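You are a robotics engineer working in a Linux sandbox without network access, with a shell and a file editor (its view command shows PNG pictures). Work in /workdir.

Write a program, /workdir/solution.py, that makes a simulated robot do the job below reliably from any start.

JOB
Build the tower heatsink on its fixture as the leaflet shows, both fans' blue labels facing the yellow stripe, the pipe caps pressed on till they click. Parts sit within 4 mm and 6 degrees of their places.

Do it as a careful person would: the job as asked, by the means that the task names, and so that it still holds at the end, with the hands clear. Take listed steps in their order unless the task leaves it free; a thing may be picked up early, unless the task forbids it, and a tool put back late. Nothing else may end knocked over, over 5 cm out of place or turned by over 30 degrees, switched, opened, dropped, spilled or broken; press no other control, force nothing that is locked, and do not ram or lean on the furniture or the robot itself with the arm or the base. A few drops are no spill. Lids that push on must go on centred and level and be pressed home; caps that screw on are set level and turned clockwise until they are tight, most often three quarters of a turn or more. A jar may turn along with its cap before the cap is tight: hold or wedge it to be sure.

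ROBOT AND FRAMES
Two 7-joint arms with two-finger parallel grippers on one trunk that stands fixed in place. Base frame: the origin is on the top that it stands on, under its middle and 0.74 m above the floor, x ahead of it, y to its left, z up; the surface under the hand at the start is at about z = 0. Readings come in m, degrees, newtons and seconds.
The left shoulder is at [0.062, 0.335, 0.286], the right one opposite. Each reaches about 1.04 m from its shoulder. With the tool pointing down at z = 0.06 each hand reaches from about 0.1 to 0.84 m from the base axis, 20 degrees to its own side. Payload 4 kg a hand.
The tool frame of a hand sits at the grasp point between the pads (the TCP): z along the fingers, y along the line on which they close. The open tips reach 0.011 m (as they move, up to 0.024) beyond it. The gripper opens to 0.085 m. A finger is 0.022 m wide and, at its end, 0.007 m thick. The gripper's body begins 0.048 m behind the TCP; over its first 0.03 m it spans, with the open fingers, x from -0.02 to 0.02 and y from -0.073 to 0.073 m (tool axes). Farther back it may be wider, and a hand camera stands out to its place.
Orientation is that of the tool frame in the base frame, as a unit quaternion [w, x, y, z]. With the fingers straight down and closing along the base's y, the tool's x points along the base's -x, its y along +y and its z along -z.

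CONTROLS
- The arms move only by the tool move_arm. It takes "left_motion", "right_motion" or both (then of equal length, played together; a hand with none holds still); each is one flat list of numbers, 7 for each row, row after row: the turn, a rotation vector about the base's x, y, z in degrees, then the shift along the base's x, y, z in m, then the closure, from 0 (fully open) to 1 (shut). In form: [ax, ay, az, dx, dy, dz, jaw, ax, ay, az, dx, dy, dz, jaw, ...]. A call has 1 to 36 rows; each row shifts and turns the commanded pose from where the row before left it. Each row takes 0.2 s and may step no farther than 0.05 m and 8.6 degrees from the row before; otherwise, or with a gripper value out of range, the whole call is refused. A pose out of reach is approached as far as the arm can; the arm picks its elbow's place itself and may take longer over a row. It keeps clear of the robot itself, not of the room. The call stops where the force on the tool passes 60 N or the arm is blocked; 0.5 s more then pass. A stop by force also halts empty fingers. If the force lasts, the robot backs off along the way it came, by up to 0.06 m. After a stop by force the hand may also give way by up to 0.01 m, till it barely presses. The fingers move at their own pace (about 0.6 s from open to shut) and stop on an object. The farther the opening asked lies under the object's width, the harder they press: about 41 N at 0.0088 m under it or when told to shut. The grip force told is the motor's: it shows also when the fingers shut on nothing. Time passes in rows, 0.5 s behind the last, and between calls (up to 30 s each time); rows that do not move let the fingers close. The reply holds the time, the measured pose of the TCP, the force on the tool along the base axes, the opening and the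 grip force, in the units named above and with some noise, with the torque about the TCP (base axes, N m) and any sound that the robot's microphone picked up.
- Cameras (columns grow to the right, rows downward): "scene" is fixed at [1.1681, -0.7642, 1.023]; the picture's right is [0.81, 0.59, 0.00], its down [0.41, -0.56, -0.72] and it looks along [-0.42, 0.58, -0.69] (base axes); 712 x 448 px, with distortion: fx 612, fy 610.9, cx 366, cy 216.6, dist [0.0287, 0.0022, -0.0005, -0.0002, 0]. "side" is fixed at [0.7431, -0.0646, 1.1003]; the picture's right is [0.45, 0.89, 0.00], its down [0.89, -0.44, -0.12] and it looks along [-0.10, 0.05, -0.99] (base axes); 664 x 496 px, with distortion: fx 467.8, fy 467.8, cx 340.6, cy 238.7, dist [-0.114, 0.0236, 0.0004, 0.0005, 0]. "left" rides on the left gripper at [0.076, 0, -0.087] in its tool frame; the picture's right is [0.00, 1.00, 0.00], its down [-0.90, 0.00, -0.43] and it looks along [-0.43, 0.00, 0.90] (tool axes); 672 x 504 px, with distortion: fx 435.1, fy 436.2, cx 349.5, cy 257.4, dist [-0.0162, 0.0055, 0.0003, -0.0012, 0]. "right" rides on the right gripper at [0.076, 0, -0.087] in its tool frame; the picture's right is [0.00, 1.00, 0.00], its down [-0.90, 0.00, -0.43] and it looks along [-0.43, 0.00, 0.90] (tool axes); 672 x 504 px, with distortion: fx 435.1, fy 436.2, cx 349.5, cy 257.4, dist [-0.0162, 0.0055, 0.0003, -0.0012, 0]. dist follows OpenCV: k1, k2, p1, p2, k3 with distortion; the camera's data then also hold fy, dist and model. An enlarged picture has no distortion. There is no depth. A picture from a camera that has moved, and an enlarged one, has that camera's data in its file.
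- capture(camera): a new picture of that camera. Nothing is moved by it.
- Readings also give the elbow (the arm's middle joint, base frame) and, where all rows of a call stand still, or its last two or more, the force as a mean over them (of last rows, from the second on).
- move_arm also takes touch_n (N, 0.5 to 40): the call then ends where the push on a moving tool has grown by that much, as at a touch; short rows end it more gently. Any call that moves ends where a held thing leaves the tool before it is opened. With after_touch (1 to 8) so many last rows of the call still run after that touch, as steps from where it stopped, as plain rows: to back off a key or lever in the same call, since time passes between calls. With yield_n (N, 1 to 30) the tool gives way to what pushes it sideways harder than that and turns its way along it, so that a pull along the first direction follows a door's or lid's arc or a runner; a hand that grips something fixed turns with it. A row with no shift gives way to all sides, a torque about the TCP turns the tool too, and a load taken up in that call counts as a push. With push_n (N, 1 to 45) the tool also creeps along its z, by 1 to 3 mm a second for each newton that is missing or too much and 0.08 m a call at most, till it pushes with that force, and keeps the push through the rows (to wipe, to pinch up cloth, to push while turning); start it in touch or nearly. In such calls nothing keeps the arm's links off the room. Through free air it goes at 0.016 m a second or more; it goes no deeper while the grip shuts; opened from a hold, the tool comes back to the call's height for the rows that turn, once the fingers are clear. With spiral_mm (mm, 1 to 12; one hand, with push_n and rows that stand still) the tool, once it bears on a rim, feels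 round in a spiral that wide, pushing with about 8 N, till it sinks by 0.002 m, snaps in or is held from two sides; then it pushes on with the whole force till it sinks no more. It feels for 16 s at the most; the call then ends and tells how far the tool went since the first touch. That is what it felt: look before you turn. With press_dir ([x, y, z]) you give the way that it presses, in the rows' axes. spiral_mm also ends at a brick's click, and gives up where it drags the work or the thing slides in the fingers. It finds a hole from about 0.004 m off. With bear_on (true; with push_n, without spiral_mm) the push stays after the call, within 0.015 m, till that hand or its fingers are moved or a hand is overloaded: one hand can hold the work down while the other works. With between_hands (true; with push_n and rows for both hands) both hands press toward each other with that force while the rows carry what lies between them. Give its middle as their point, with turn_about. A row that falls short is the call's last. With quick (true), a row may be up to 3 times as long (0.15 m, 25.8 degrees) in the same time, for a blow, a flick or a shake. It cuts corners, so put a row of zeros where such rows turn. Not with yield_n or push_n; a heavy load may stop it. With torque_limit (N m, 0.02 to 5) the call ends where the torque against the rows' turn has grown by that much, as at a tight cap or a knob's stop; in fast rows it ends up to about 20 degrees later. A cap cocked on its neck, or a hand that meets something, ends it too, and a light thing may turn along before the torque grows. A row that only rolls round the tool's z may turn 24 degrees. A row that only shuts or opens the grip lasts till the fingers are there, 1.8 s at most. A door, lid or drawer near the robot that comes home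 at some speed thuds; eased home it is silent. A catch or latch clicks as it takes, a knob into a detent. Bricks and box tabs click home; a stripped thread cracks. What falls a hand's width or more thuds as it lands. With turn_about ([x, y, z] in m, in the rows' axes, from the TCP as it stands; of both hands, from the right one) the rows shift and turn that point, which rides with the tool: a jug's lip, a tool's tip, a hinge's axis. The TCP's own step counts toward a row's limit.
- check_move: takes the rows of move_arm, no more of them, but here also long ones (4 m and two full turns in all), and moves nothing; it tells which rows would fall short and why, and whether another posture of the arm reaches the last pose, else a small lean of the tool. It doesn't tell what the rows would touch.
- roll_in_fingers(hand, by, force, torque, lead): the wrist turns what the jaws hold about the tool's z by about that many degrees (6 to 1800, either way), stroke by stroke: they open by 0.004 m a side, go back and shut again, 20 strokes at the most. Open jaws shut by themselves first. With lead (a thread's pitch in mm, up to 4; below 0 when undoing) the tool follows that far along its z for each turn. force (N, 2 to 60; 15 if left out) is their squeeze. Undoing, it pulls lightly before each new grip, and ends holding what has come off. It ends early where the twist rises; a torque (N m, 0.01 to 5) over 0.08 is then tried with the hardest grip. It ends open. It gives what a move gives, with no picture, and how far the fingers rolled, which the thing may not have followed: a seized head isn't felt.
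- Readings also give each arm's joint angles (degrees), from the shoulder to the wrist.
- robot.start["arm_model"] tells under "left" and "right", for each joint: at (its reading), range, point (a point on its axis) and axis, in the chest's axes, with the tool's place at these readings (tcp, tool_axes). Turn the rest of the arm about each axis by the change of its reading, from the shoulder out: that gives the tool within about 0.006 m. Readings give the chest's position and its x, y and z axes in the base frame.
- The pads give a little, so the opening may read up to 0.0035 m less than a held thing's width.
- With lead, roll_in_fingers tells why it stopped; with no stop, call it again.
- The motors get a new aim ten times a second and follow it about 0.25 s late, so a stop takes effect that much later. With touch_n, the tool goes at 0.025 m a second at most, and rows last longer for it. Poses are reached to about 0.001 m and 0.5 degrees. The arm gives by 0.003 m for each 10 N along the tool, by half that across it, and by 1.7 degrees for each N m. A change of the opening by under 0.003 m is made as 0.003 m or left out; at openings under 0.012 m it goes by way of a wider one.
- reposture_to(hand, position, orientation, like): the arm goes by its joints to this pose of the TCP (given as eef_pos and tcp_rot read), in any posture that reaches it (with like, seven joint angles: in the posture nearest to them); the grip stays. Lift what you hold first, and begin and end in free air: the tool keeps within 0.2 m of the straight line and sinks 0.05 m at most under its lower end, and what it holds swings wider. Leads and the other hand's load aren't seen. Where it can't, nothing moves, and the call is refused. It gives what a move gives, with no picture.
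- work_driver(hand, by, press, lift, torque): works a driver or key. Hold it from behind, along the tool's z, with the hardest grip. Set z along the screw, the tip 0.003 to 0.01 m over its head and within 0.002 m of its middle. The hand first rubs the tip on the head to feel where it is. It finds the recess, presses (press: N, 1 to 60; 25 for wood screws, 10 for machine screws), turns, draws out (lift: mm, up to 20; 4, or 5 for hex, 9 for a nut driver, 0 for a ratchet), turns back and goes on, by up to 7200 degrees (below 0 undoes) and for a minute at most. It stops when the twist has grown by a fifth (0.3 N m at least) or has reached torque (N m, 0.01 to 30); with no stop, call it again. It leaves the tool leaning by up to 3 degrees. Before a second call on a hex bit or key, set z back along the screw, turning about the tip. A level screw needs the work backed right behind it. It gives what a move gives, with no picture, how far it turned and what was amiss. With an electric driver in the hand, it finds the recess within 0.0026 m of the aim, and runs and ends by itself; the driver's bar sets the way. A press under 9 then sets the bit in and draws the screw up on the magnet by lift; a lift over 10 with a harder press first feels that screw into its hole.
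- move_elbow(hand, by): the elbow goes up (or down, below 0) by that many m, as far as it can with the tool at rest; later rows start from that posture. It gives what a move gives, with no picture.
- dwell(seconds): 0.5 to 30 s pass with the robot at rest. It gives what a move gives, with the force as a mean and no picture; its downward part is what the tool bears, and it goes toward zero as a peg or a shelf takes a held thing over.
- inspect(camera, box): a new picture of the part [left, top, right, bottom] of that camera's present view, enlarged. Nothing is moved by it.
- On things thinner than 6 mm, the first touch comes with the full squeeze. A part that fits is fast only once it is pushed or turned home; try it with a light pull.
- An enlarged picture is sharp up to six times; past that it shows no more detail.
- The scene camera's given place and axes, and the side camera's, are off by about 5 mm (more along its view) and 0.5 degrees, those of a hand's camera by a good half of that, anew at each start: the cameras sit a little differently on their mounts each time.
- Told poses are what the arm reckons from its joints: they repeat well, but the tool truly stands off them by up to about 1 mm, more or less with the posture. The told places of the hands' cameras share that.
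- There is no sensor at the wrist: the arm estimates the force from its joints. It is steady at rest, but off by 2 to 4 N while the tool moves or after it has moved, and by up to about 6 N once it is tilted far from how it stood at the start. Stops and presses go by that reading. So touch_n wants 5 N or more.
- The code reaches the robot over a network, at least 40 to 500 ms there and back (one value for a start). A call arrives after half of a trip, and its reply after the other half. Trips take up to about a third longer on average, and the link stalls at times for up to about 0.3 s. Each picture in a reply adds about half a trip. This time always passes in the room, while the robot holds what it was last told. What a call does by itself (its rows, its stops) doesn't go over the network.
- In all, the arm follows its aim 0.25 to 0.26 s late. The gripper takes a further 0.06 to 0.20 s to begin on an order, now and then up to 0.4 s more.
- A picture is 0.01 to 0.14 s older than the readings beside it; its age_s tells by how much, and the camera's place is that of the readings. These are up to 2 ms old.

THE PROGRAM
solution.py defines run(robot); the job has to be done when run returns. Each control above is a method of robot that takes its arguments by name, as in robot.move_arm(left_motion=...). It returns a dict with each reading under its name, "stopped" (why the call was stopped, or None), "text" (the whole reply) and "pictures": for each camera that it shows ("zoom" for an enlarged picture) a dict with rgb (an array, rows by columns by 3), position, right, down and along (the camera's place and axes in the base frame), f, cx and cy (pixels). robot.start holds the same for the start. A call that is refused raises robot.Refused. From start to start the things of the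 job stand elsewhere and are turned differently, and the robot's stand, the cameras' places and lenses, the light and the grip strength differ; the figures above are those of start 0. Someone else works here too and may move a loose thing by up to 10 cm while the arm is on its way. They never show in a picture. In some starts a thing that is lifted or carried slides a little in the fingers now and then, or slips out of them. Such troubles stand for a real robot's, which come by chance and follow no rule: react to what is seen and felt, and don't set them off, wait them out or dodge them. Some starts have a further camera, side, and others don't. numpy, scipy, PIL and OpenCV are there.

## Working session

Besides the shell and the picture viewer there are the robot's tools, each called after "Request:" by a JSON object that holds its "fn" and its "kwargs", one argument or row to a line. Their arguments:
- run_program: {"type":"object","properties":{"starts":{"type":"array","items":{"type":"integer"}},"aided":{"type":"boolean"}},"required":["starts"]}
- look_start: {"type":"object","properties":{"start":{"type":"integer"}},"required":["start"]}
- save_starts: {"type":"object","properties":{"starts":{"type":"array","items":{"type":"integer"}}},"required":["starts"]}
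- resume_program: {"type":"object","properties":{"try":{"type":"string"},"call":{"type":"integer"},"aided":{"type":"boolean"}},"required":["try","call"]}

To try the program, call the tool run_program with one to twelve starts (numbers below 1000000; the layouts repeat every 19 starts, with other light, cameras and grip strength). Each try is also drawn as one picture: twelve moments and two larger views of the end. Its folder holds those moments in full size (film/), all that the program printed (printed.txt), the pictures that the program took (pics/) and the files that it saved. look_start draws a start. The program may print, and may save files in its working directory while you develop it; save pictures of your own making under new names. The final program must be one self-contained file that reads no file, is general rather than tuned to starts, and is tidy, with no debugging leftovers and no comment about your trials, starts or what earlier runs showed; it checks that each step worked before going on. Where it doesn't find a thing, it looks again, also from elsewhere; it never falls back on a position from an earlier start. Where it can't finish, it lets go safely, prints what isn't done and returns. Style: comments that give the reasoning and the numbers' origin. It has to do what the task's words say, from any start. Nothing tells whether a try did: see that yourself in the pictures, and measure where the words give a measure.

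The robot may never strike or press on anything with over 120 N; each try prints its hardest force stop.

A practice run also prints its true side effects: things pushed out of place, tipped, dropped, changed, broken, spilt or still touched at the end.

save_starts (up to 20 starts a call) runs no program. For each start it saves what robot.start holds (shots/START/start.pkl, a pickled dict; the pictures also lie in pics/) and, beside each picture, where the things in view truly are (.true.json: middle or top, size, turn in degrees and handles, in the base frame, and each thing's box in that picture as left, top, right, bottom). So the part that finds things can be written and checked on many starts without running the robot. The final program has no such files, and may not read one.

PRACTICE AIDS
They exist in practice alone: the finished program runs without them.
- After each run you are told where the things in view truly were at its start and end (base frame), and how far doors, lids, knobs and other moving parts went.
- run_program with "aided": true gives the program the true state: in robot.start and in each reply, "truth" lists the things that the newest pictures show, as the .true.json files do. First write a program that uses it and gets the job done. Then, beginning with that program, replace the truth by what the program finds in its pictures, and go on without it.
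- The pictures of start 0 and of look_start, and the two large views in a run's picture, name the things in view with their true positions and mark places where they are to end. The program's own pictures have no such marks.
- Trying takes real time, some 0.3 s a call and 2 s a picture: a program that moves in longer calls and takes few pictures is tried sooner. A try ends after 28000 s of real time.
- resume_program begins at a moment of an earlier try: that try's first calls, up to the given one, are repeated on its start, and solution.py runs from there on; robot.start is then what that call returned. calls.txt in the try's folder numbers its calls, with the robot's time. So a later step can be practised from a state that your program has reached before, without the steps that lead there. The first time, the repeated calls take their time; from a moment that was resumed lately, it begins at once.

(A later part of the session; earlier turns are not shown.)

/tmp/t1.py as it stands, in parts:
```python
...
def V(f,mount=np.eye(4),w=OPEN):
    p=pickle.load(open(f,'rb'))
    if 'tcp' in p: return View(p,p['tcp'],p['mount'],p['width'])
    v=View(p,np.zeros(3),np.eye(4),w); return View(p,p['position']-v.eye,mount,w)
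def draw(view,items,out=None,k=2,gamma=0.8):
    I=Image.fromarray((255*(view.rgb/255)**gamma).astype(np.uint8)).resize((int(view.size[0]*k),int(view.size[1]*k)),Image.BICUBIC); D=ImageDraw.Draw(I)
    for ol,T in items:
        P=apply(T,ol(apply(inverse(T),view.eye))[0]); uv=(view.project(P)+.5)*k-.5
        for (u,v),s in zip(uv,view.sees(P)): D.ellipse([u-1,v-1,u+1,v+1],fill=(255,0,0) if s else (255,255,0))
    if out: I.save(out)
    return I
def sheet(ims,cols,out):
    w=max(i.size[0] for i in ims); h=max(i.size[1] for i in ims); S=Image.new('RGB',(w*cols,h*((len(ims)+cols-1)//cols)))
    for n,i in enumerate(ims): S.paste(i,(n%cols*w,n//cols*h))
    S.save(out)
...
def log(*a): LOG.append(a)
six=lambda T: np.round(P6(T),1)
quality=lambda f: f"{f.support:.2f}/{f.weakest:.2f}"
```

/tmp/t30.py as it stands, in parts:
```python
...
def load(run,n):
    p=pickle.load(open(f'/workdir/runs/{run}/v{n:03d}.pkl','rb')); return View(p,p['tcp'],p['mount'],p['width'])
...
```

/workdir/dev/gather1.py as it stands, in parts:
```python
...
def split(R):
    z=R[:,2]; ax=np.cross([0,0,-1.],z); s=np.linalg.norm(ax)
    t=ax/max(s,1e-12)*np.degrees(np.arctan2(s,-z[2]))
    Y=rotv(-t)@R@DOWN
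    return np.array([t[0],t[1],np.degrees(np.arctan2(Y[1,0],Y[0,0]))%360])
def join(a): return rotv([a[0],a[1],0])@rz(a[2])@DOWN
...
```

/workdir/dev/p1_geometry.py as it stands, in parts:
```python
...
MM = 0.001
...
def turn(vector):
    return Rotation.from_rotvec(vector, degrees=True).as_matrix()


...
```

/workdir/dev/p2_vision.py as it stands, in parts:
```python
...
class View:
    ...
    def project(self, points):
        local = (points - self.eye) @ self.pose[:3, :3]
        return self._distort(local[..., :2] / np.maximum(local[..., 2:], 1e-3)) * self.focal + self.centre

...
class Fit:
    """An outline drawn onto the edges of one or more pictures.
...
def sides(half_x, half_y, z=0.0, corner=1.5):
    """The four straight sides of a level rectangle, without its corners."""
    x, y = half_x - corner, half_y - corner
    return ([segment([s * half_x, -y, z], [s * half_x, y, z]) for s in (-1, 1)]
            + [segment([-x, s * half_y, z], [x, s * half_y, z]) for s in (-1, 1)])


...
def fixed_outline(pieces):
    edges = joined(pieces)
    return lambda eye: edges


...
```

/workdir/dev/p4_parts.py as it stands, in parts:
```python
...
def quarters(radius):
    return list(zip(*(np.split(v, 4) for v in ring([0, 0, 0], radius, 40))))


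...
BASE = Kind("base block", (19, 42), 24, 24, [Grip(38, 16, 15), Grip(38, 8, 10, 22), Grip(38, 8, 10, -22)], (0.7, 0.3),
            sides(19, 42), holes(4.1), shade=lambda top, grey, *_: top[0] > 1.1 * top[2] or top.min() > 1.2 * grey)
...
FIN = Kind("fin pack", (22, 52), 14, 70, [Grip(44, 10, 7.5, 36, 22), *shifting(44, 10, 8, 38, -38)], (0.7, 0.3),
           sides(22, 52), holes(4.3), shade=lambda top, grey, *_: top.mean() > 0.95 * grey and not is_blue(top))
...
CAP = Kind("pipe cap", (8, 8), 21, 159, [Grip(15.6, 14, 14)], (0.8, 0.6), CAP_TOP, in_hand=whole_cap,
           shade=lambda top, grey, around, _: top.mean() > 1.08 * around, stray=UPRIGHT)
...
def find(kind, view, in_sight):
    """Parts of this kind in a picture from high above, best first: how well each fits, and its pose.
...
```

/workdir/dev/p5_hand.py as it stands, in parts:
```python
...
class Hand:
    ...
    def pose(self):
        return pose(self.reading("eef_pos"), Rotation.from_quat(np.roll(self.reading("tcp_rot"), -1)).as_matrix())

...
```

```bash
cd /workdir && mv /tmp/re.py /tmp/rescore.py && rm -rf /tmp/__pycache__ && python3 /tmp/rescore.py
```

```text
base block [12.0, 42.0] 38.0 joint 0.79/1.00 alone 0.78/1.00 038_start109 24 [ 604.3 -195.6   44.2] 1.0
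base block [12.0, 42.0] 38.0 joint 0.75/1.00 alone 0.77/1.00 042_start109 8 [ 604.4 -195.6   44.1] 1.0
base block [12.0, 42.0] 38.0 joint 0.68/1.00 alone 0.77/1.00 042_start109 13 [352.2 -71.1  38.8] 1.0
base block [12.0, 42.0] 38.0 joint 0.77/1.00 alone 0.76/1.00 043_start109 8 [ 604.5 -196.5   44.3] 1.0
base block [12.0, 42.0] 38.0 joint 0.65/0.61 alone 0.76/0.93 038_start109 74 [ 604.3 -195.5   44.7] 1.0
base block [12.0, 42.0] 38.0 joint 0.75/1.00 alone 0.75/1.00 044_start119 39 [429.3 -52.8  42.3] 1.0
base block [12.0, 42.0] 38.0 joint 0.75/1.00 alone 0.75/1.00 044_start119 83 [443.4 -51.9  42.2] 1.0
base block [12.0, 42.0] 38.0 joint 0.63/0.89 alone 0.73/0.89 040_start9 137 [347.  -26.8  24. ] 1.0
base block [12.0, 42.0] 38.0 joint 0.54/0.44 alone 0.59/0.41 038_start109 48 [ 522.6 -316.1   29.6] 1.0
base block [12.0, 42.0] 38.0 joint 0.59/0.33 alone 0.58/0.23 042_start109 79 [514.4 -66.2  18.2] 0.7
base block [12.0, 42.0] 38.0 joint 0.48/0.15 alone 0.57/0.19 038_start109 57 [472.5 -66.3  18.3] 0.7
base block [12.0, 42.0] 38.0 joint 0.47/0.22 alone 0.56/0.15 038_start109 80 [472.3 -66.4  17.7] 0.7
base block [12.0, 42.0] 38.0 joint 0.54/0.24 alone 0.56/0.16 038_start109 27 [544.5 -36.2  18.6] 0.7
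base block [12.0, 42.0] 38.0 joint 0.47/0.15 alone 0.55/0.16 038_start109 30 [514.6 -66.2  18.9] 0.7
base block [19.0, 42.0] 24.0 joint 0.99/1.00 alone 1.00/1.00 034_start7 23 [ 635.1 -194.9   30.2] 1.0
base block [19.0, 42.0] 24.0 joint 1.00/1.00 alone 1.00/1.00 038_start7 24 [ 635.3 -194.8   30.2] 1.0
base block [19.0, 42.0] 24.0 joint 1.00/1.00 alone 1.00/1.00 039_start9 125 [354.3 -16.1  24. ] 1.0
base block [19.0, 42.0] 24.0 joint 1.00/1.00 alone 1.00/1.00 040_start9 44 [354.  -15.6  24.1] 1.0
base block [19.0, 42.0] 24.0 joint 1.00/1.00 alone 1.00/1.00 040_start9 49 [354.5 -26.8  24.3] 1.0
base block [19.0, 42.0] 24.0 joint 1.00/1.00 alone 1.00/1.00 040_start9 85 [354.5 -26.8  23.9] 1.0
base block [19.0, 42.0] 24.0 joint 0.90/0.83 alone 1.00/1.00 040_start9 113 [354.5 -26.9  24.2] 1.0
base block [19.0, 42.0] 24.0 joint 0.99/1.00 alone 1.00/1.00 040_start9 133 [354.3 -26.8  23.6] 1.0
base block [19.0, 42.0] 24.0 joint 1.00/1.00 alone 1.00/1.00 041_start9 24 [348.8 -92.9  35.1] 1.0
base block [19.0, 42.0] 24.0 joint 0.88/0.75 alone 1.00/1.00 041_start9 29 [353.4 -26.4  24.3] 1.0
base block [19.0, 42.0] 24.0 joint 0.98/1.00 alone 1.00/1.00 043_start109 13 [353.4 -10.1  24.3] 1.0
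base block [19.0, 42.0] 24.0 joint 0.99/1.00 alone 1.00/1.00 043_start109 18 [353.5 -23.3  24.5] 1.0
base block [19.0, 42.0] 24.0 joint 0.99/1.00 alone 1.00/1.00 043_start109 23 [353.6 -23.   24.8] 1.0
base block [19.0, 42.0] 24.0 joint 0.91/0.92 alone 0.91/0.81 034_start7 44 [ 631.7 -193.9   30. ] 1.0
fan [12.5, 40.0] 80.0 joint 0.85/0.59 alone 0.85/0.81 027_start104 121 [357.7   0.4  79.7] 1.0
fan [12.5, 40.0] 80.0 joint 0.86/0.88 alone 0.85/0.75 034_start7 131 [404.6   0.9  79.2] 1.0
fan [12.5, 40.0] 80.0 joint 0.86/0.78 alone 0.84/0.83 034_start11 143 [354.3  -1.5  79.3] 1.0
fan [12.5, 40.0] 80.0 joint 0.83/0.88 alone 0.81/0.72 034_start16 133 [354.  -49.2  79.6] 1.0
fan [12.5, 40.0] 80.0 joint 0.45/0.19 alone 0.61/0.62 027_start104 99 [534.3   0.9  68.2] 1.0
fan [12.5, 40.0] 80.0 joint 0.48/0.24 alone 0.59/0.46 034_start16 114 [535.3 -51.7  73.4] 1.0
fan [12.5, 40.0] 80.0 joint 0.50/0.26 alone 0.56/0.50 034_start2 183 [535.1 -49.9  72. ] 1.0
fan [12.5, 40.0] 80.0 joint 0.47/0.16 alone 0.50/0.29 034_start11 127 [539.8   2.8  83.5] 1.0
fan [12.5, 40.0] 80.0 joint 0.45/0.25 alone 0.50/0.34 034_start2 137 [535.4 -53.4  71.5] 1.0
fan [40.0, 40.0] 25.0 joint 0.76/0.50 alone 0.90/0.75 034_start7 115 [695.8 141.7  28.5] 1.0
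fan [40.0, 40.0] 25.0 joint 0.83/0.56 alone 0.88/0.65 027_start104 78 [438.1 136.1  30.8] 1.0
fan [40.0, 40.0] 25.0 joint 0.90/0.75 alone 0.87/0.61 034_start16 96 [458.8 351.1  37.8] 1.0
fan [40.0, 40.0] 25.0 joint 0.84/0.75 alone 0.87/0.62 034_start11 112 [437.8 388.4  36.2] 1.0
fin pack [7.0, 52.00000000000001] 44.0 joint 0.70/1.00 alone 0.78/0.87 033_start102 16 [437.5 234.3  47.8] 1.0
fin pack [22.0, 52.00000000000001] 14.0 joint 0.99/1.00 alone 1.00/1.00 027_start109 82 [269.  260.1  18.3] 1.0
fin pack [22.0, 52.00000000000001] 14.0 joint 1.00/1.00 alone 1.00/1.00 033_start102 21 [398.4   3.9  14.1] 1.0
fin pack [22.0, 52.00000000000001] 14.0 joint 1.00/1.00 alone 1.00/1.00 027_start109 90 [268.8 260.1  17.9] 1.0
fin pack [22.0, 52.00000000000001] 14.0 joint 0.95/0.88 alone 0.99/1.00 032_start109 6 [269.  259.9  18.3] 1.0
fin pack [22.0, 52.00000000000001] 14.0 joint 1.00/1.00 alone 0.99/1.00 027_start109 72 [268.7 259.9  17.8] 1.0
fin pack [22.0, 52.00000000000001] 14.0 joint 0.61/0.06 alone 0.61/0.04 027_start109 75 [289.1 251.2  19.7] 1.0
heat pipe [4.0, 4.0] 152.0 joint 0.86/0.89 alone 0.94/0.94 044_start121 43 [ 570.5 -289.4  156.9] 1.0
heat pipe [4.0, 4.0] 152.0 joint 0.92/0.89 alone 0.91/0.91 044_start121 36 [550.7  -9.9 173.2] 1.0
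heat pipe [4.0, 4.0] 152.0 joint 0.89/0.93 alone 0.91/0.89 034_start2 44 [500.6 -60.8 174. ] 1.0
heat pipe [4.0, 4.0] 152.0 joint 0.85/0.89 alone 0.89/0.87 027_start17 35 [500.5 -11.1 173.3] 1.0
heat pipe [4.0, 4.0] 152.0 joint 0.83/0.82 alone 0.84/0.76 027_start101 47 [500.1 -11.1 173.1] 1.0
heat pipe [4.0, 4.0] 152.0 joint 0.46/0.35 alone 0.55/0.45 027_start101 44 [486.7 -11.  127.3] 1.0
heat pipe [4.0, 76.0] 4.0 joint 0.98/1.00 alone 0.99/1.00 034_start11 36 [ 519.7 -213.8   26.2] 1.0
heat pipe [4.0, 76.0] 4.0 joint 0.97/1.00 alone 0.95/0.95 027_start101 55 [447.8  77.1  22.3] 1.0
heat pipe [4.0, 76.0] 4.0 joint 0.62/0.76 alone 0.63/0.66 034_start2 55 [ 451.6 -277.3   10.3] 1.0
heat pipe [4.0, 76.0] 4.0 joint 0.62/0.76 alone 0.62/0.66 034_start2 47 [ 451.6 -277.1   10.7] 1.0
heat pipe [4.0, 76.0] 4.0 joint 0.60/0.76 alone 0.62/0.66 034_start2 67 [ 451.6 -277.3   10.6] 1.0
pipe cap [7.8, 10.5] 7.8 joint 0.85/0.88 alone 0.96/0.94 034_start16 198 [ 652.  -443.5    7.4] 1.0
pipe cap [7.8, 10.5] 7.8 joint 0.85/0.82 alone 0.95/0.98 034_start16 187 [ 648.4 -441.8    7.8] 1.0
pipe cap [7.8, 10.5] 7.8 joint 0.94/0.90 alone 0.91/0.93 034_start7 180 [ 618.8 -375.    13.8] 1.0
pipe cap [8.0, 8.0] 21.0 joint 0.88/1.00 alone 1.00/1.00 034_start7 163 [ 635.  -409.9   27. ] 1.0
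pipe cap [8.0, 8.0] 21.0 joint 0.78/0.90 alone 1.00/1.00 044_start111 187 [ 584.7 -459.9   28.1] 1.0
pipe cap [8.0, 8.0] 21.0 joint 0.60/0.40 alone 0.63/0.47 034_start16 262 [315.6   7.5  13.3] 1.0
pipe cap [8.0, 8.0] 21.0 joint 0.61/0.60 alone 0.58/0.50 034_start16 235 [315.2   7.   13.2] 1.0
pipe cap [8.0, 8.0] 21.0 joint 0.54/0.40 alone 0.55/0.43 044_start111 167 [ 240.6 -158.9   39.6] 1.0
pipe cap [8.0, 8.0] 21.0 joint 0.50/0.00 alone 0.50/0.00 044_start111 157 [ 519.8 -340.    28.7] 1.0
pipe cap [8.0, 8.0] 21.0 joint 0.50/0.40 alone 0.49/0.33 034_start16 256 [ 240.8 -158.5   39.4] 1.0
pipe cap [8.0, 8.0] 21.0 joint 0.45/0.40 alone 0.47/0.40 034_start16 172 [ 644.2 -437.     8. ] 1.0
spring bracket [19.0, 64.0] 3.0 joint 0.88/0.75 alone 0.93/0.82 039_start3 76 [404.  -39.5   2.1] 1.0
spring bracket [19.0, 64.0] 3.0 joint 0.86/0.75 alone 0.86/0.72 039_start3 86 [495.  -61.1  20.4] 1.0
spring bracket [19.0, 64.0] 3.0 joint 0.81/0.12 alone 0.82/0.11 039_start3 61 [405.2 -38.3  12.7] 1.0
spring bracket [19.0, 64.0] 3.0 joint 0.47/0.00 alone 0.47/0.00 039_start3 51 [ 456.1 -349.7   23.8] 1.0
spring bracket [19.0, 64.0] 3.0 joint 0.47/0.00 alone 0.47/0.00 039_start3 70 [ 456.1 -349.9   23.3] 1.0
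spring bracket [19.0, 64.0] 14.0 joint 0.88/0.71 alone 1.00/1.00 039_start3 64 [405.4 -38.2  13.1] 1.0
spring bracket [19.0, 64.0] 14.0 joint 0.61/0.12 alone 0.62/0.04 039_start3 73 [403.7 -61.5   2.4] 1.0
spring bracket [19.0, 64.0] 14.0 joint 0.57/0.00 alone 0.58/0.00 039_start3 45 [ 456.2 -349.8   23.5] 1.0
spring bracket [19.0, 64.0] 14.0 joint 0.52/0.02 alone 0.53/0.02 039_start3 48 [ 439.8 -190.2   32.5] 1.0
top cover [52.00000000000001, 52.00000000000001] 12.0 joint 0.94/1.00 alone 1.00/1.00 029_start110 4 [ 550.2 -194.3   18.3] 1.0
top cover [52.00000000000001, 52.00000000000001] 18.000000000000004 joint 0.95/1.00 alone 1.00/1.00 027_start106 103 [ 509.2 -144.7   24.2] 1.0
top cover [52.00000000000001, 52.00000000000001] 18.000000000000004 joint 0.98/1.00 alone 1.00/1.00 027_start106 107 [ 509.2 -144.6   25. ] 1.0
top cover [52.00000000000001, 52.00000000000001] 18.000000000000004 joint 1.00/1.00 alone 1.00/1.00 027_start106 112 [ 509.2 -144.5   24.3] 1.0
top cover [52.00000000000001, 52.00000000000001] 18.000000000000004 joint 0.91/1.00 alone 1.00/1.00 029_start110 9 [350.7 -39.3  18.2] 0.3
top cover [52.00000000000001, 52.00000000000001] 18.000000000000004 joint 0.78/0.46 alone 1.00/1.00 031_start106 4 [ 509.3 -144.6   24.5] 0.7
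top cover [52.00000000000001, 52.00000000000001] 18.000000000000004 joint 1.00/1.00 alone 1.00/1.00 031_start106 13 [ 511.1 -145.2   24.6] 0.7
top cover [52.00000000000001, 52.00000000000001] 18.000000000000004 joint 0.81/0.38 alone 1.00/1.00 044_start111 87 [ 410.  -399.9   25.2] 0.7
top cover [52.00000000000001, 52.00000000000001] 18.000000000000004 joint 0.54/0.11 alone 0.63/0.12 031_start106 9 [ 515.4 -123.6   23.7] 0.7
top cover [52.00000000000001, 52.00000000000001] 18.000000000000004 joint 0.59/0.08 alone 0.60/0.03 027_start106 99 [ 513.7 -123.3   24.1] 1.0
```

```bash
cd /workdir && cat > /tmp/a.py <<'E'
exec(open('/tmp/t1.py').read())
import re
ims=[]
def get(d,n):
    for l in open(f'/workdir/runs/{d}/log.txt'):
        if l.startswith('askew') and l.rstrip().endswith(f'#{n}'):
            f=np.array(re.findall(r'\[(.*?)\]',l)[1].split(),float); return pose(f[:3]*MM,turn(f[3:]))
for d,n,k in (('043_start109',8,BASE.fallen[0]),('033_start102',16,FIN.fallen[0])):
    T=get(d,n)
    for i in (n-2,n-1,n): ims.append(draw(V(f'/workdir/runs/{d}/v{i:03d}.pkl'),[(k.outline,T)],k=1))
sheet(ims,3,'/tmp/m.png')
E
python3 /tmp/a.py
```

```text
(no output)
```

View /tmp/m.png

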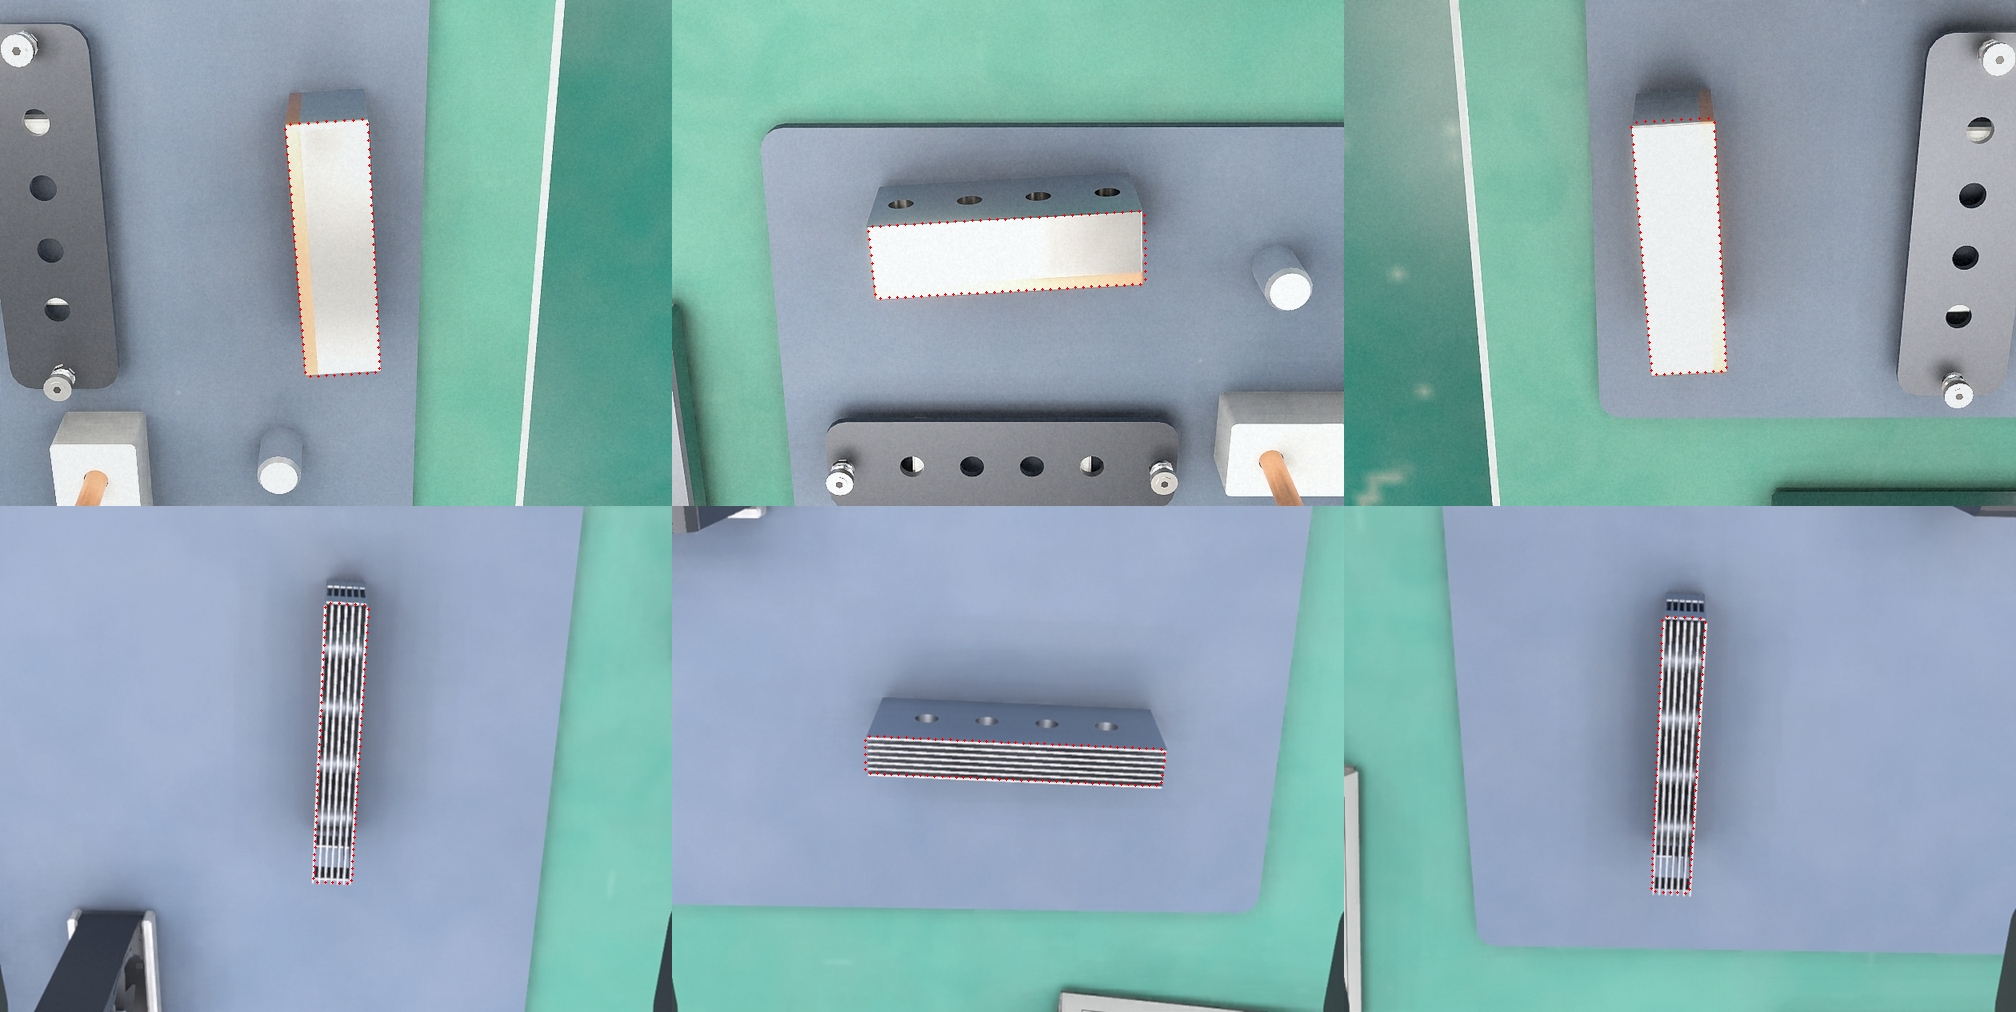

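```bash
cd /workdir && cat > /tmp/a.py <<'E'
exec(open('/tmp/t1.py').read())
import re
def get(d,n):
    for l in open(f'/workdir/runs/{d}/log.txt'):
        if l.startswith('askew') and l.rstrip().endswith(f'#{n}'):
            f=np.array(re.findall(r'\[(.*?)\]',l)[1].split(),float); return pose(f[:3]*MM,turn(f[3:]))
for d,n in (('043_start109',8),('042_start109',13),('038_start109',74),('044_start119',39),('040_start9',137)):
    T=get(d,n); views=[V(f'/workdir/runs/{d}/v{i:03d}.pkl') for i in (n-2,n-1,n)]
    for h in (42,41.6,41.3,41,40.7):
        ol=fixed_outline(sides(12,h))
        f=Fit(views,ol,T,[3,3,3,3,3,3],T,(2,1,.5))
        al=[Fit([v],ol,f.pose,[0.7,0.7,0,0,0,0],reaches=(1,.5)) for v in views]
        print(d,h,quality(f),[quality(a) for a in al],six(f.pose))
T=get('033_start102',16); views=[V(f'/workdir/runs/033_start102/v{i:03d}.pkl') for i in (14,15,16)]
for w,h in ((7,52),(7.4,52),(6.6,52),(7,51.6),(7,52.4)):
        ol=fixed_outline(sides(w,h))
        f=Fit(views,ol,T,[3,3,3,3,3,3],T,(2,1,.5))
        al=[Fit([v],ol,f.pose,[0.7,0.7,0,0,0,0],reaches=(1,.5)) for v in views]
        print(w,h,quality(f),[quality(a) for a in al],six(f.pose))
E
python3 /tmp/a.py
```

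```text
043_start109 42 0.77/1.00 ['0.75/1.00', '0.78/1.00', '0.75/1.00'] [ 604.5 -196.5   44.3   -0.1    0.7    3.4]
043_start109 41.6 1.00/1.00 ['1.00/1.00', '1.00/1.00', '1.00/1.00'] [ 604.5 -196.    44.3   -0.1    0.7    3.4]
043_start109 41.3 0.83/1.00 ['0.75/1.00', '0.75/1.00', '1.00/1.00'] [ 604.5 -196.2   44.5    0.2    0.6    3.3]
043_start109 41 0.81/1.00 ['0.86/1.00', '0.81/1.00', '0.78/1.00'] [ 604.5 -196.6   44.4   -0.1    0.7    3.4]
043_start109 40.7 0.81/1.00 ['0.81/1.00', '0.78/1.00', '0.83/1.00'] [ 604.6 -196.9   44.4   -0.1    0.7    3.4]
042_start109 42 0.68/1.00 ['0.81/1.00', '0.75/1.00', '0.75/1.00'] [352.2 -71.1  38.8  -0.    0.1  91. ]
042_start109 41.6 0.71/1.00 ['0.89/1.00', '0.81/1.00', '0.81/1.00'] [352.6 -71.1  38.8   0.    0.1  91. ]
042_start109 41.3 0.94/1.00 ['1.00/1.00', '0.97/1.00', '1.00/1.00'] [353.  -71.   38.8   0.    0.   91. ]
042_start109 41 0.75/1.00 ['0.75/1.00', '0.75/1.00', '0.75/1.00'] [352.8 -71.1  38.8  -0.    0.1  91. ]
042_start109 40.7 0.78/1.00 ['0.81/1.00', '0.75/1.00', '0.78/1.00'] [352.5 -71.1  38.8  -0.    0.   91. ]
038_start109 42 0.65/0.61 ['0.73/0.94', '0.81/1.00', '0.74/0.85'] [ 604.4 -195.5   44.7    1.     0.5    3.1]
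038_start109 41.6 0.83/1.00 ['1.00/1.00', '1.00/1.00', '1.00/1.00'] [ 604.2 -195.9   44.1    0.2    0.6    3.4]
038_start109 41.3 0.83/1.00 ['0.98/1.00', '0.94/1.00', '1.00/1.00'] [ 604.3 -195.7   44.4   -0.6    0.5    3.6]
038_start109 41 0.76/0.78 ['0.95/0.94', '0.81/1.00', '0.72/0.84'] [ 604.4 -195.4   44.8   -1.1    0.4    3.8]
038_start109 40.7 0.67/0.66 ['0.83/0.91', '0.75/1.00', '0.79/0.88'] [ 604.3 -195.1   44.6   -0.9    0.4    3.7]
044_start119 42 0.75/1.00 ['0.75/1.00', '0.75/1.00', '0.75/1.00'] [429.3 -52.8  42.3   0.   -0.6   3. ]
044_start119 41.6 0.49/0.00 ['0.50/0.00', '0.50/0.00', '0.50/0.00'] [429.5 -53.2  42.6   0.4  -0.1   2.9]
044_start119 41.3 0.49/0.00 ['0.50/0.00', '0.50/0.00', '0.50/0.00'] [429.5 -53.5  42.6   0.3   0.1   2.9]
044_start119 41 0.50/0.00 ['0.50/0.00', '0.50/0.00', '0.50/0.00'] [429.3 -53.8  42.2  -0.1  -0.4   3.1]
044_start119 40.7 0.50/0.00 ['0.50/0.00', '0.50/0.00', '0.50/0.00'] [429.3 -54.1  42.2  -0.1  -0.4   3.1]
040_start9 42 0.63/0.89 ['0.72/0.89', '0.78/1.00', '0.69/0.78'] [347.  -26.8  24.    0.   -4.    0.4]
040_start9 41.6 0.40/0.06 ['0.42/0.00', '0.54/0.15', '0.47/0.00'] [347.  -27.   24.    0.   -4.3   0.4]
040_start9 41.3 0.42/0.12 ['0.36/0.00', '0.53/0.12', '0.50/0.00'] [347.3 -27.4  24.5   0.8  -4.1  -0.1]
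040_start9 41 0.40/0.06 ['0.44/0.00', '0.53/0.12', '0.47/0.00'] [347.  -27.8  24.   -0.   -4.2   0.4]
040_start9 40.7 0.41/0.03 ['0.44/0.00', '0.53/0.12', '0.47/0.00'] [347.  -28.1  24.   -0.1  -4.1   0.4]
7 52 0.71/0.98 ['0.85/1.00', '0.85/1.00', '0.74/0.98'] [437.5 233.8  48.   -3.1   0.  177. ]
7.4 52 0.84/0.98 ['0.90/1.00', '0.75/0.60', '0.90/1.00'] [437.9 233.9  48.9 -10.2   0.1 176.7]
6.6 52 0.87/1.00 ['0.90/1.00', '0.75/0.60', '0.96/1.00'] [437.9 234.   49.    6.4  -0.2 177. ]
7 51.6 0.79/0.98 ['0.95/1.00', '0.95/1.00', '0.89/0.95'] [437.5 234.1  48.   -3.1   0.  177. ]
7 52.4 0.74/0.88 ['0.95/1.00', '0.65/0.40', '0.79/0.95'] [437.5 234.1  48.   -3.1  -0.  177. ]
```

```bash
cd /workdir && cat > /tmp/capsurvey.py <<'E'
exec(open('/tmp/t1.py').read())
import re
data=[]
for d in sorted(glob.glob('/workdir/runs/0*')):
    if int(os.path.basename(d)[:3])<24 or not os.path.exists(d+'/log.txt'): continue
    L=[l for l in open(d+'/log.txt') if not l.startswith('      mv')]
    idx=[i for i,l in enumerate(L) if l.startswith('---- pipe cap')]
    if not idx: continue
    prev=[int(m) for l in L[:idx[0]] for m in re.findall(r'#(\d+)',l)]
    if not prev: continue
    n=prev[-1]+1
    P=[]
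    for l in L[idx[0]:]:
        m=re.match(r'close pipe cap \[(.*?)\] q ([\d.]+)',l)
        if m and float(m[2])>0.9:
            p=np.array(m[1].split(),float)[:2]
            if all(np.linalg.norm(p-q)>5 for q in P): P.append(p)
    if os.path.exists(f'{d}/v{n:03d}.pkl') and len(P)>=3: data.append((d,n,np.array(P)))
pickle.dump(data,open('/tmp/capdata.pkl','wb'))
ims=[]
for d,n,P in data:
    v=V(f'{d}/v{n:03d}.pkl')
    f=find(CAP,v,lambda *a:True)
    s=' '.join(('*' if np.linalg.norm(P-T[:2,3]*1e3,axis=1).min()<5 else '')+'%.2f'%q for q,T in f)
    print(os.path.basename(d),len(P),s)
    uv=v.project(np.array([*P.mean(0)*MM,0.027])).astype(int)
    ims.append(Image.fromarray(v.rgb.astype(np.uint8)).crop((uv[0]-80,uv[1]-25,uv[0]+80,uv[1]+25)).resize((400,125),Image.BICUBIC))
sheet(ims,4,'/tmp/m.png')
E
python3 /tmp/capsurvey.py
```

```text
026_start1 4 *0.93 *0.72 0.75 *0.68 *0.62 0.60 0.53 0.52 0.55 0.52 0.45
026_start14 5 *1.00 *1.00 *1.00 0.70 0.65 0.65 0.62 0.45 0.47
026_start5 5 *1.00 *1.00 *1.00 *0.97 0.70 0.62 0.62 0.60 0.40 0.40 0.42
027_start101 5 *1.00 *1.00 *1.00 *0.90 0.68 0.50 0.50 0.43 0.45 0.40
027_start103 4 *1.00 *1.00 *1.00 *1.00 0.75 0.70 0.50 0.40
027_start104 4 *1.00 *1.00 *0.93 *0.82 0.80 0.65 0.55 0.50 0.50
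027_start105 4 *1.00 *1.00 *0.95 *0.85 0.60 0.60 0.55 0.50 0.40 0.42
027_start107 4 *1.00 *0.95 *0.90 *0.88 0.65 0.60 0.52 0.50 0.47
027_start108 4 *1.00 *1.00 *1.00 *1.00 0.68 0.65 0.55 0.47 0.42 0.40
027_start17 4 *1.00 *1.00 *1.00 *1.00 0.68 0.65 0.52 0.48 0.50 0.42
027_start18 4 *1.00 *1.00 *0.95 *0.93 0.67 0.70 0.65 0.57 0.57 0.53 0.52 0.45
029_start110 4 *1.00 *1.00 *0.97 0.70 *0.75 0.60 0.55 0.50 0.45 0.40
034_start11 4 *1.00 *1.00 *1.00 *1.00 0.70 0.68 0.57 0.55 0.47 0.45
034_start16 5 *0.88 *0.72 *0.78 *0.75 0.62 0.62 0.52 0.50 0.45 0.40
034_start2 4 *1.00 *1.00 *1.00 *1.00 0.62 0.60 0.55 0.52 0.53 0.43
034_start7 5 *0.97 *0.82 0.70 *0.70 *0.70 0.57 0.55 0.53 0.50 0.45
044_start111 3 0.80 0.68 *0.70 *0.62 *0.65 0.62 0.55 0.57 0.47 0.50 0.43
044_start112 4 *1.00 *1.00 *1.00 *1.00 0.62 0.60 0.62 0.53 0.55 0.50
044_start113 4 *0.70 0.70 0.65 0.57 *0.62 *0.55 *0.60 0.50 0.47 0.42
044_start114 4 *1.00 *1.00 *1.00 *1.00 0.65 0.60 0.53 0.53 0.47 0.43
044_start115 4 *1.00 *1.00 *1.00 *1.00 0.70 0.60 0.55 0.47 0.43 0.42
044_start116 4 *1.00 *1.00 *1.00 *1.00 0.68 0.60 0.65 0.60 0.52 0.45
044_start117 5 *0.88 *0.82 *0.70 *0.57 0.57 0.55 0.47 0.50 0.42 0.40
044_start118 4 *1.00 *0.97 *0.95 *0.93 0.60 0.42 0.45 0.40 0.43 0.45
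044_start120 4 *0.93 *0.82 *0.80 0.70 0.62 *0.68 0.60 0.55 0.50 0.40
044_start121 4 *1.00 *1.00 *1.00 *1.00 0.70 0.47 0.47 0.47 0.43 0.40
044_start122 4 *1.00 *0.95 *0.88 *0.80 0.68 0.62 0.55 0.55 0.52 0.50 0.45 0.48
```

View /tmp/m.png

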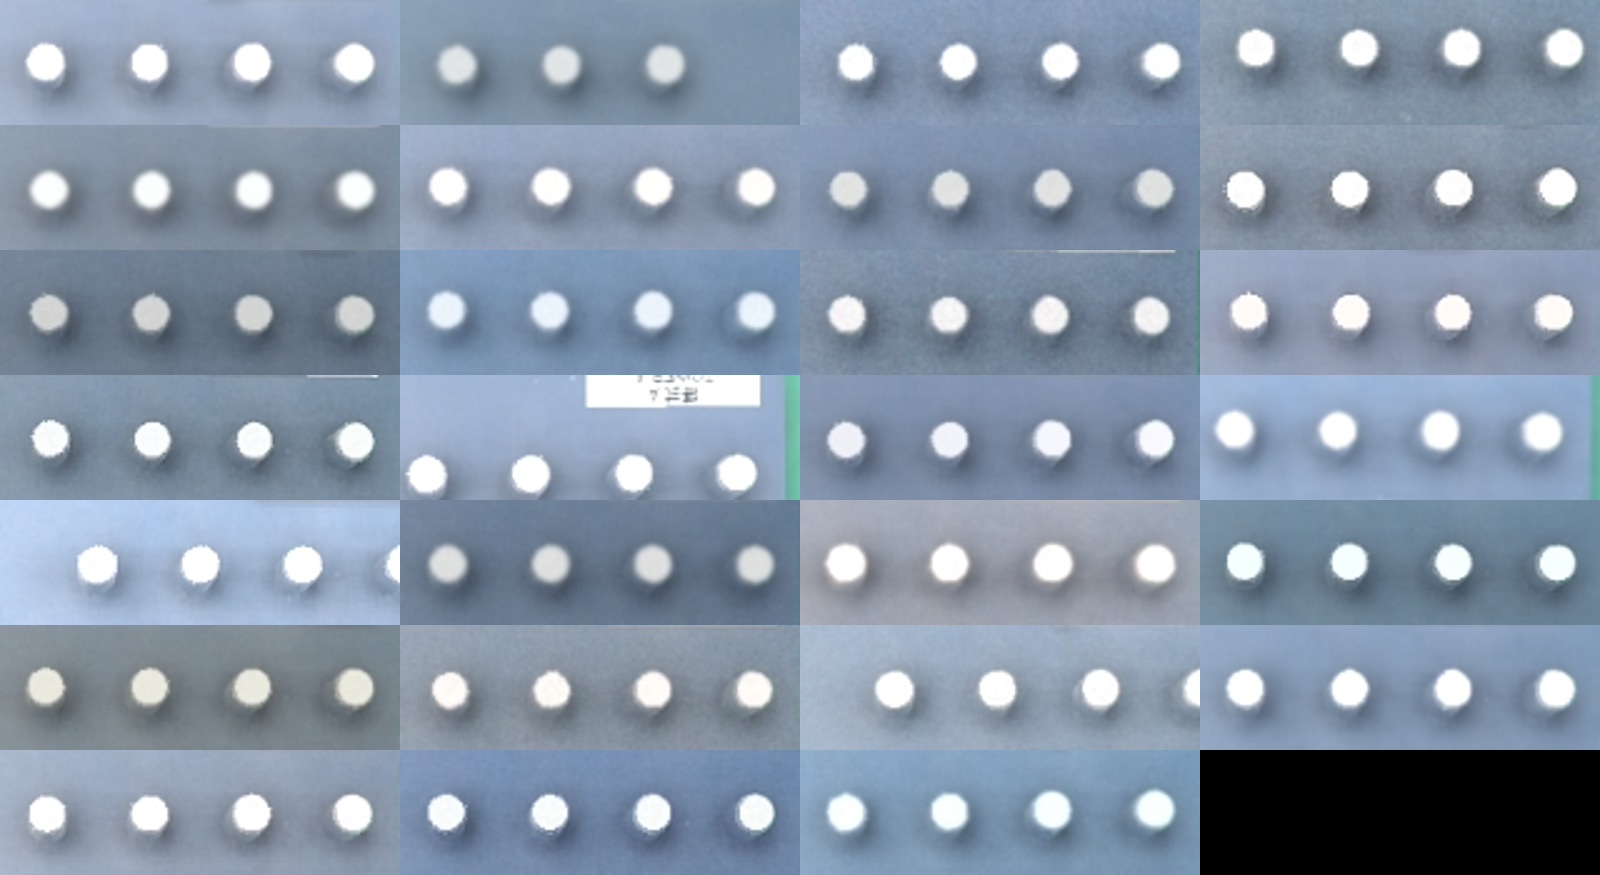

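```bash
cd /workdir && cat > /tmp/a.py <<'E'
exec(open('/tmp/t1.py').read())
data=pickle.load(open('/tmp/capdata.pkl','rb'))
for r in (6.9,7.15,7.4):
    CAP.outline=fixed_outline(quarters(r)); tr=[];fa=[]
    for d,n,P in data:
        v=V(f'{d}/v{n:03d}.pkl')
        f=find(CAP,v,lambda *a:True)
        for q,T in f: (tr if np.linalg.norm(P-T[:2,3]*1e3,axis=1).min()<5 or (abs(T[0,3]*1e3-np.median(P[:,0]))<3 and q>0.75) else fa).append(q)
    print(r,len(tr),np.sort(tr)[:14],np.sort(fa)[::-1][:14])
E
python3 /tmp/a.py
```

```text
6.9 107 [0.75 0.9  0.9  0.95 0.95 0.95 1.   1.   1.   1.   1.   1.   1.   1.  ] [0.82 0.75 0.75 0.73 0.72 0.7  0.7  0.7  0.68 0.68 0.68 0.68 0.68 0.68]
7.15 107 [0.65 0.7  0.7  0.7  0.7  0.72 0.72 0.72 0.72 0.72 0.72 0.72 0.75 0.75] [0.82 0.8  0.77 0.75 0.73 0.7  0.7  0.7  0.7  0.7  0.68 0.68 0.68 0.65]
7.4 107 [0.47 0.53 0.53 0.53 0.53 0.53 0.53 0.55 0.55 0.55 0.55 0.55 0.55 0.55] [0.8  0.72 0.72 0.7  0.7  0.68 0.68 0.67 0.65 0.65 0.65 0.62 0.62 0.62]
```

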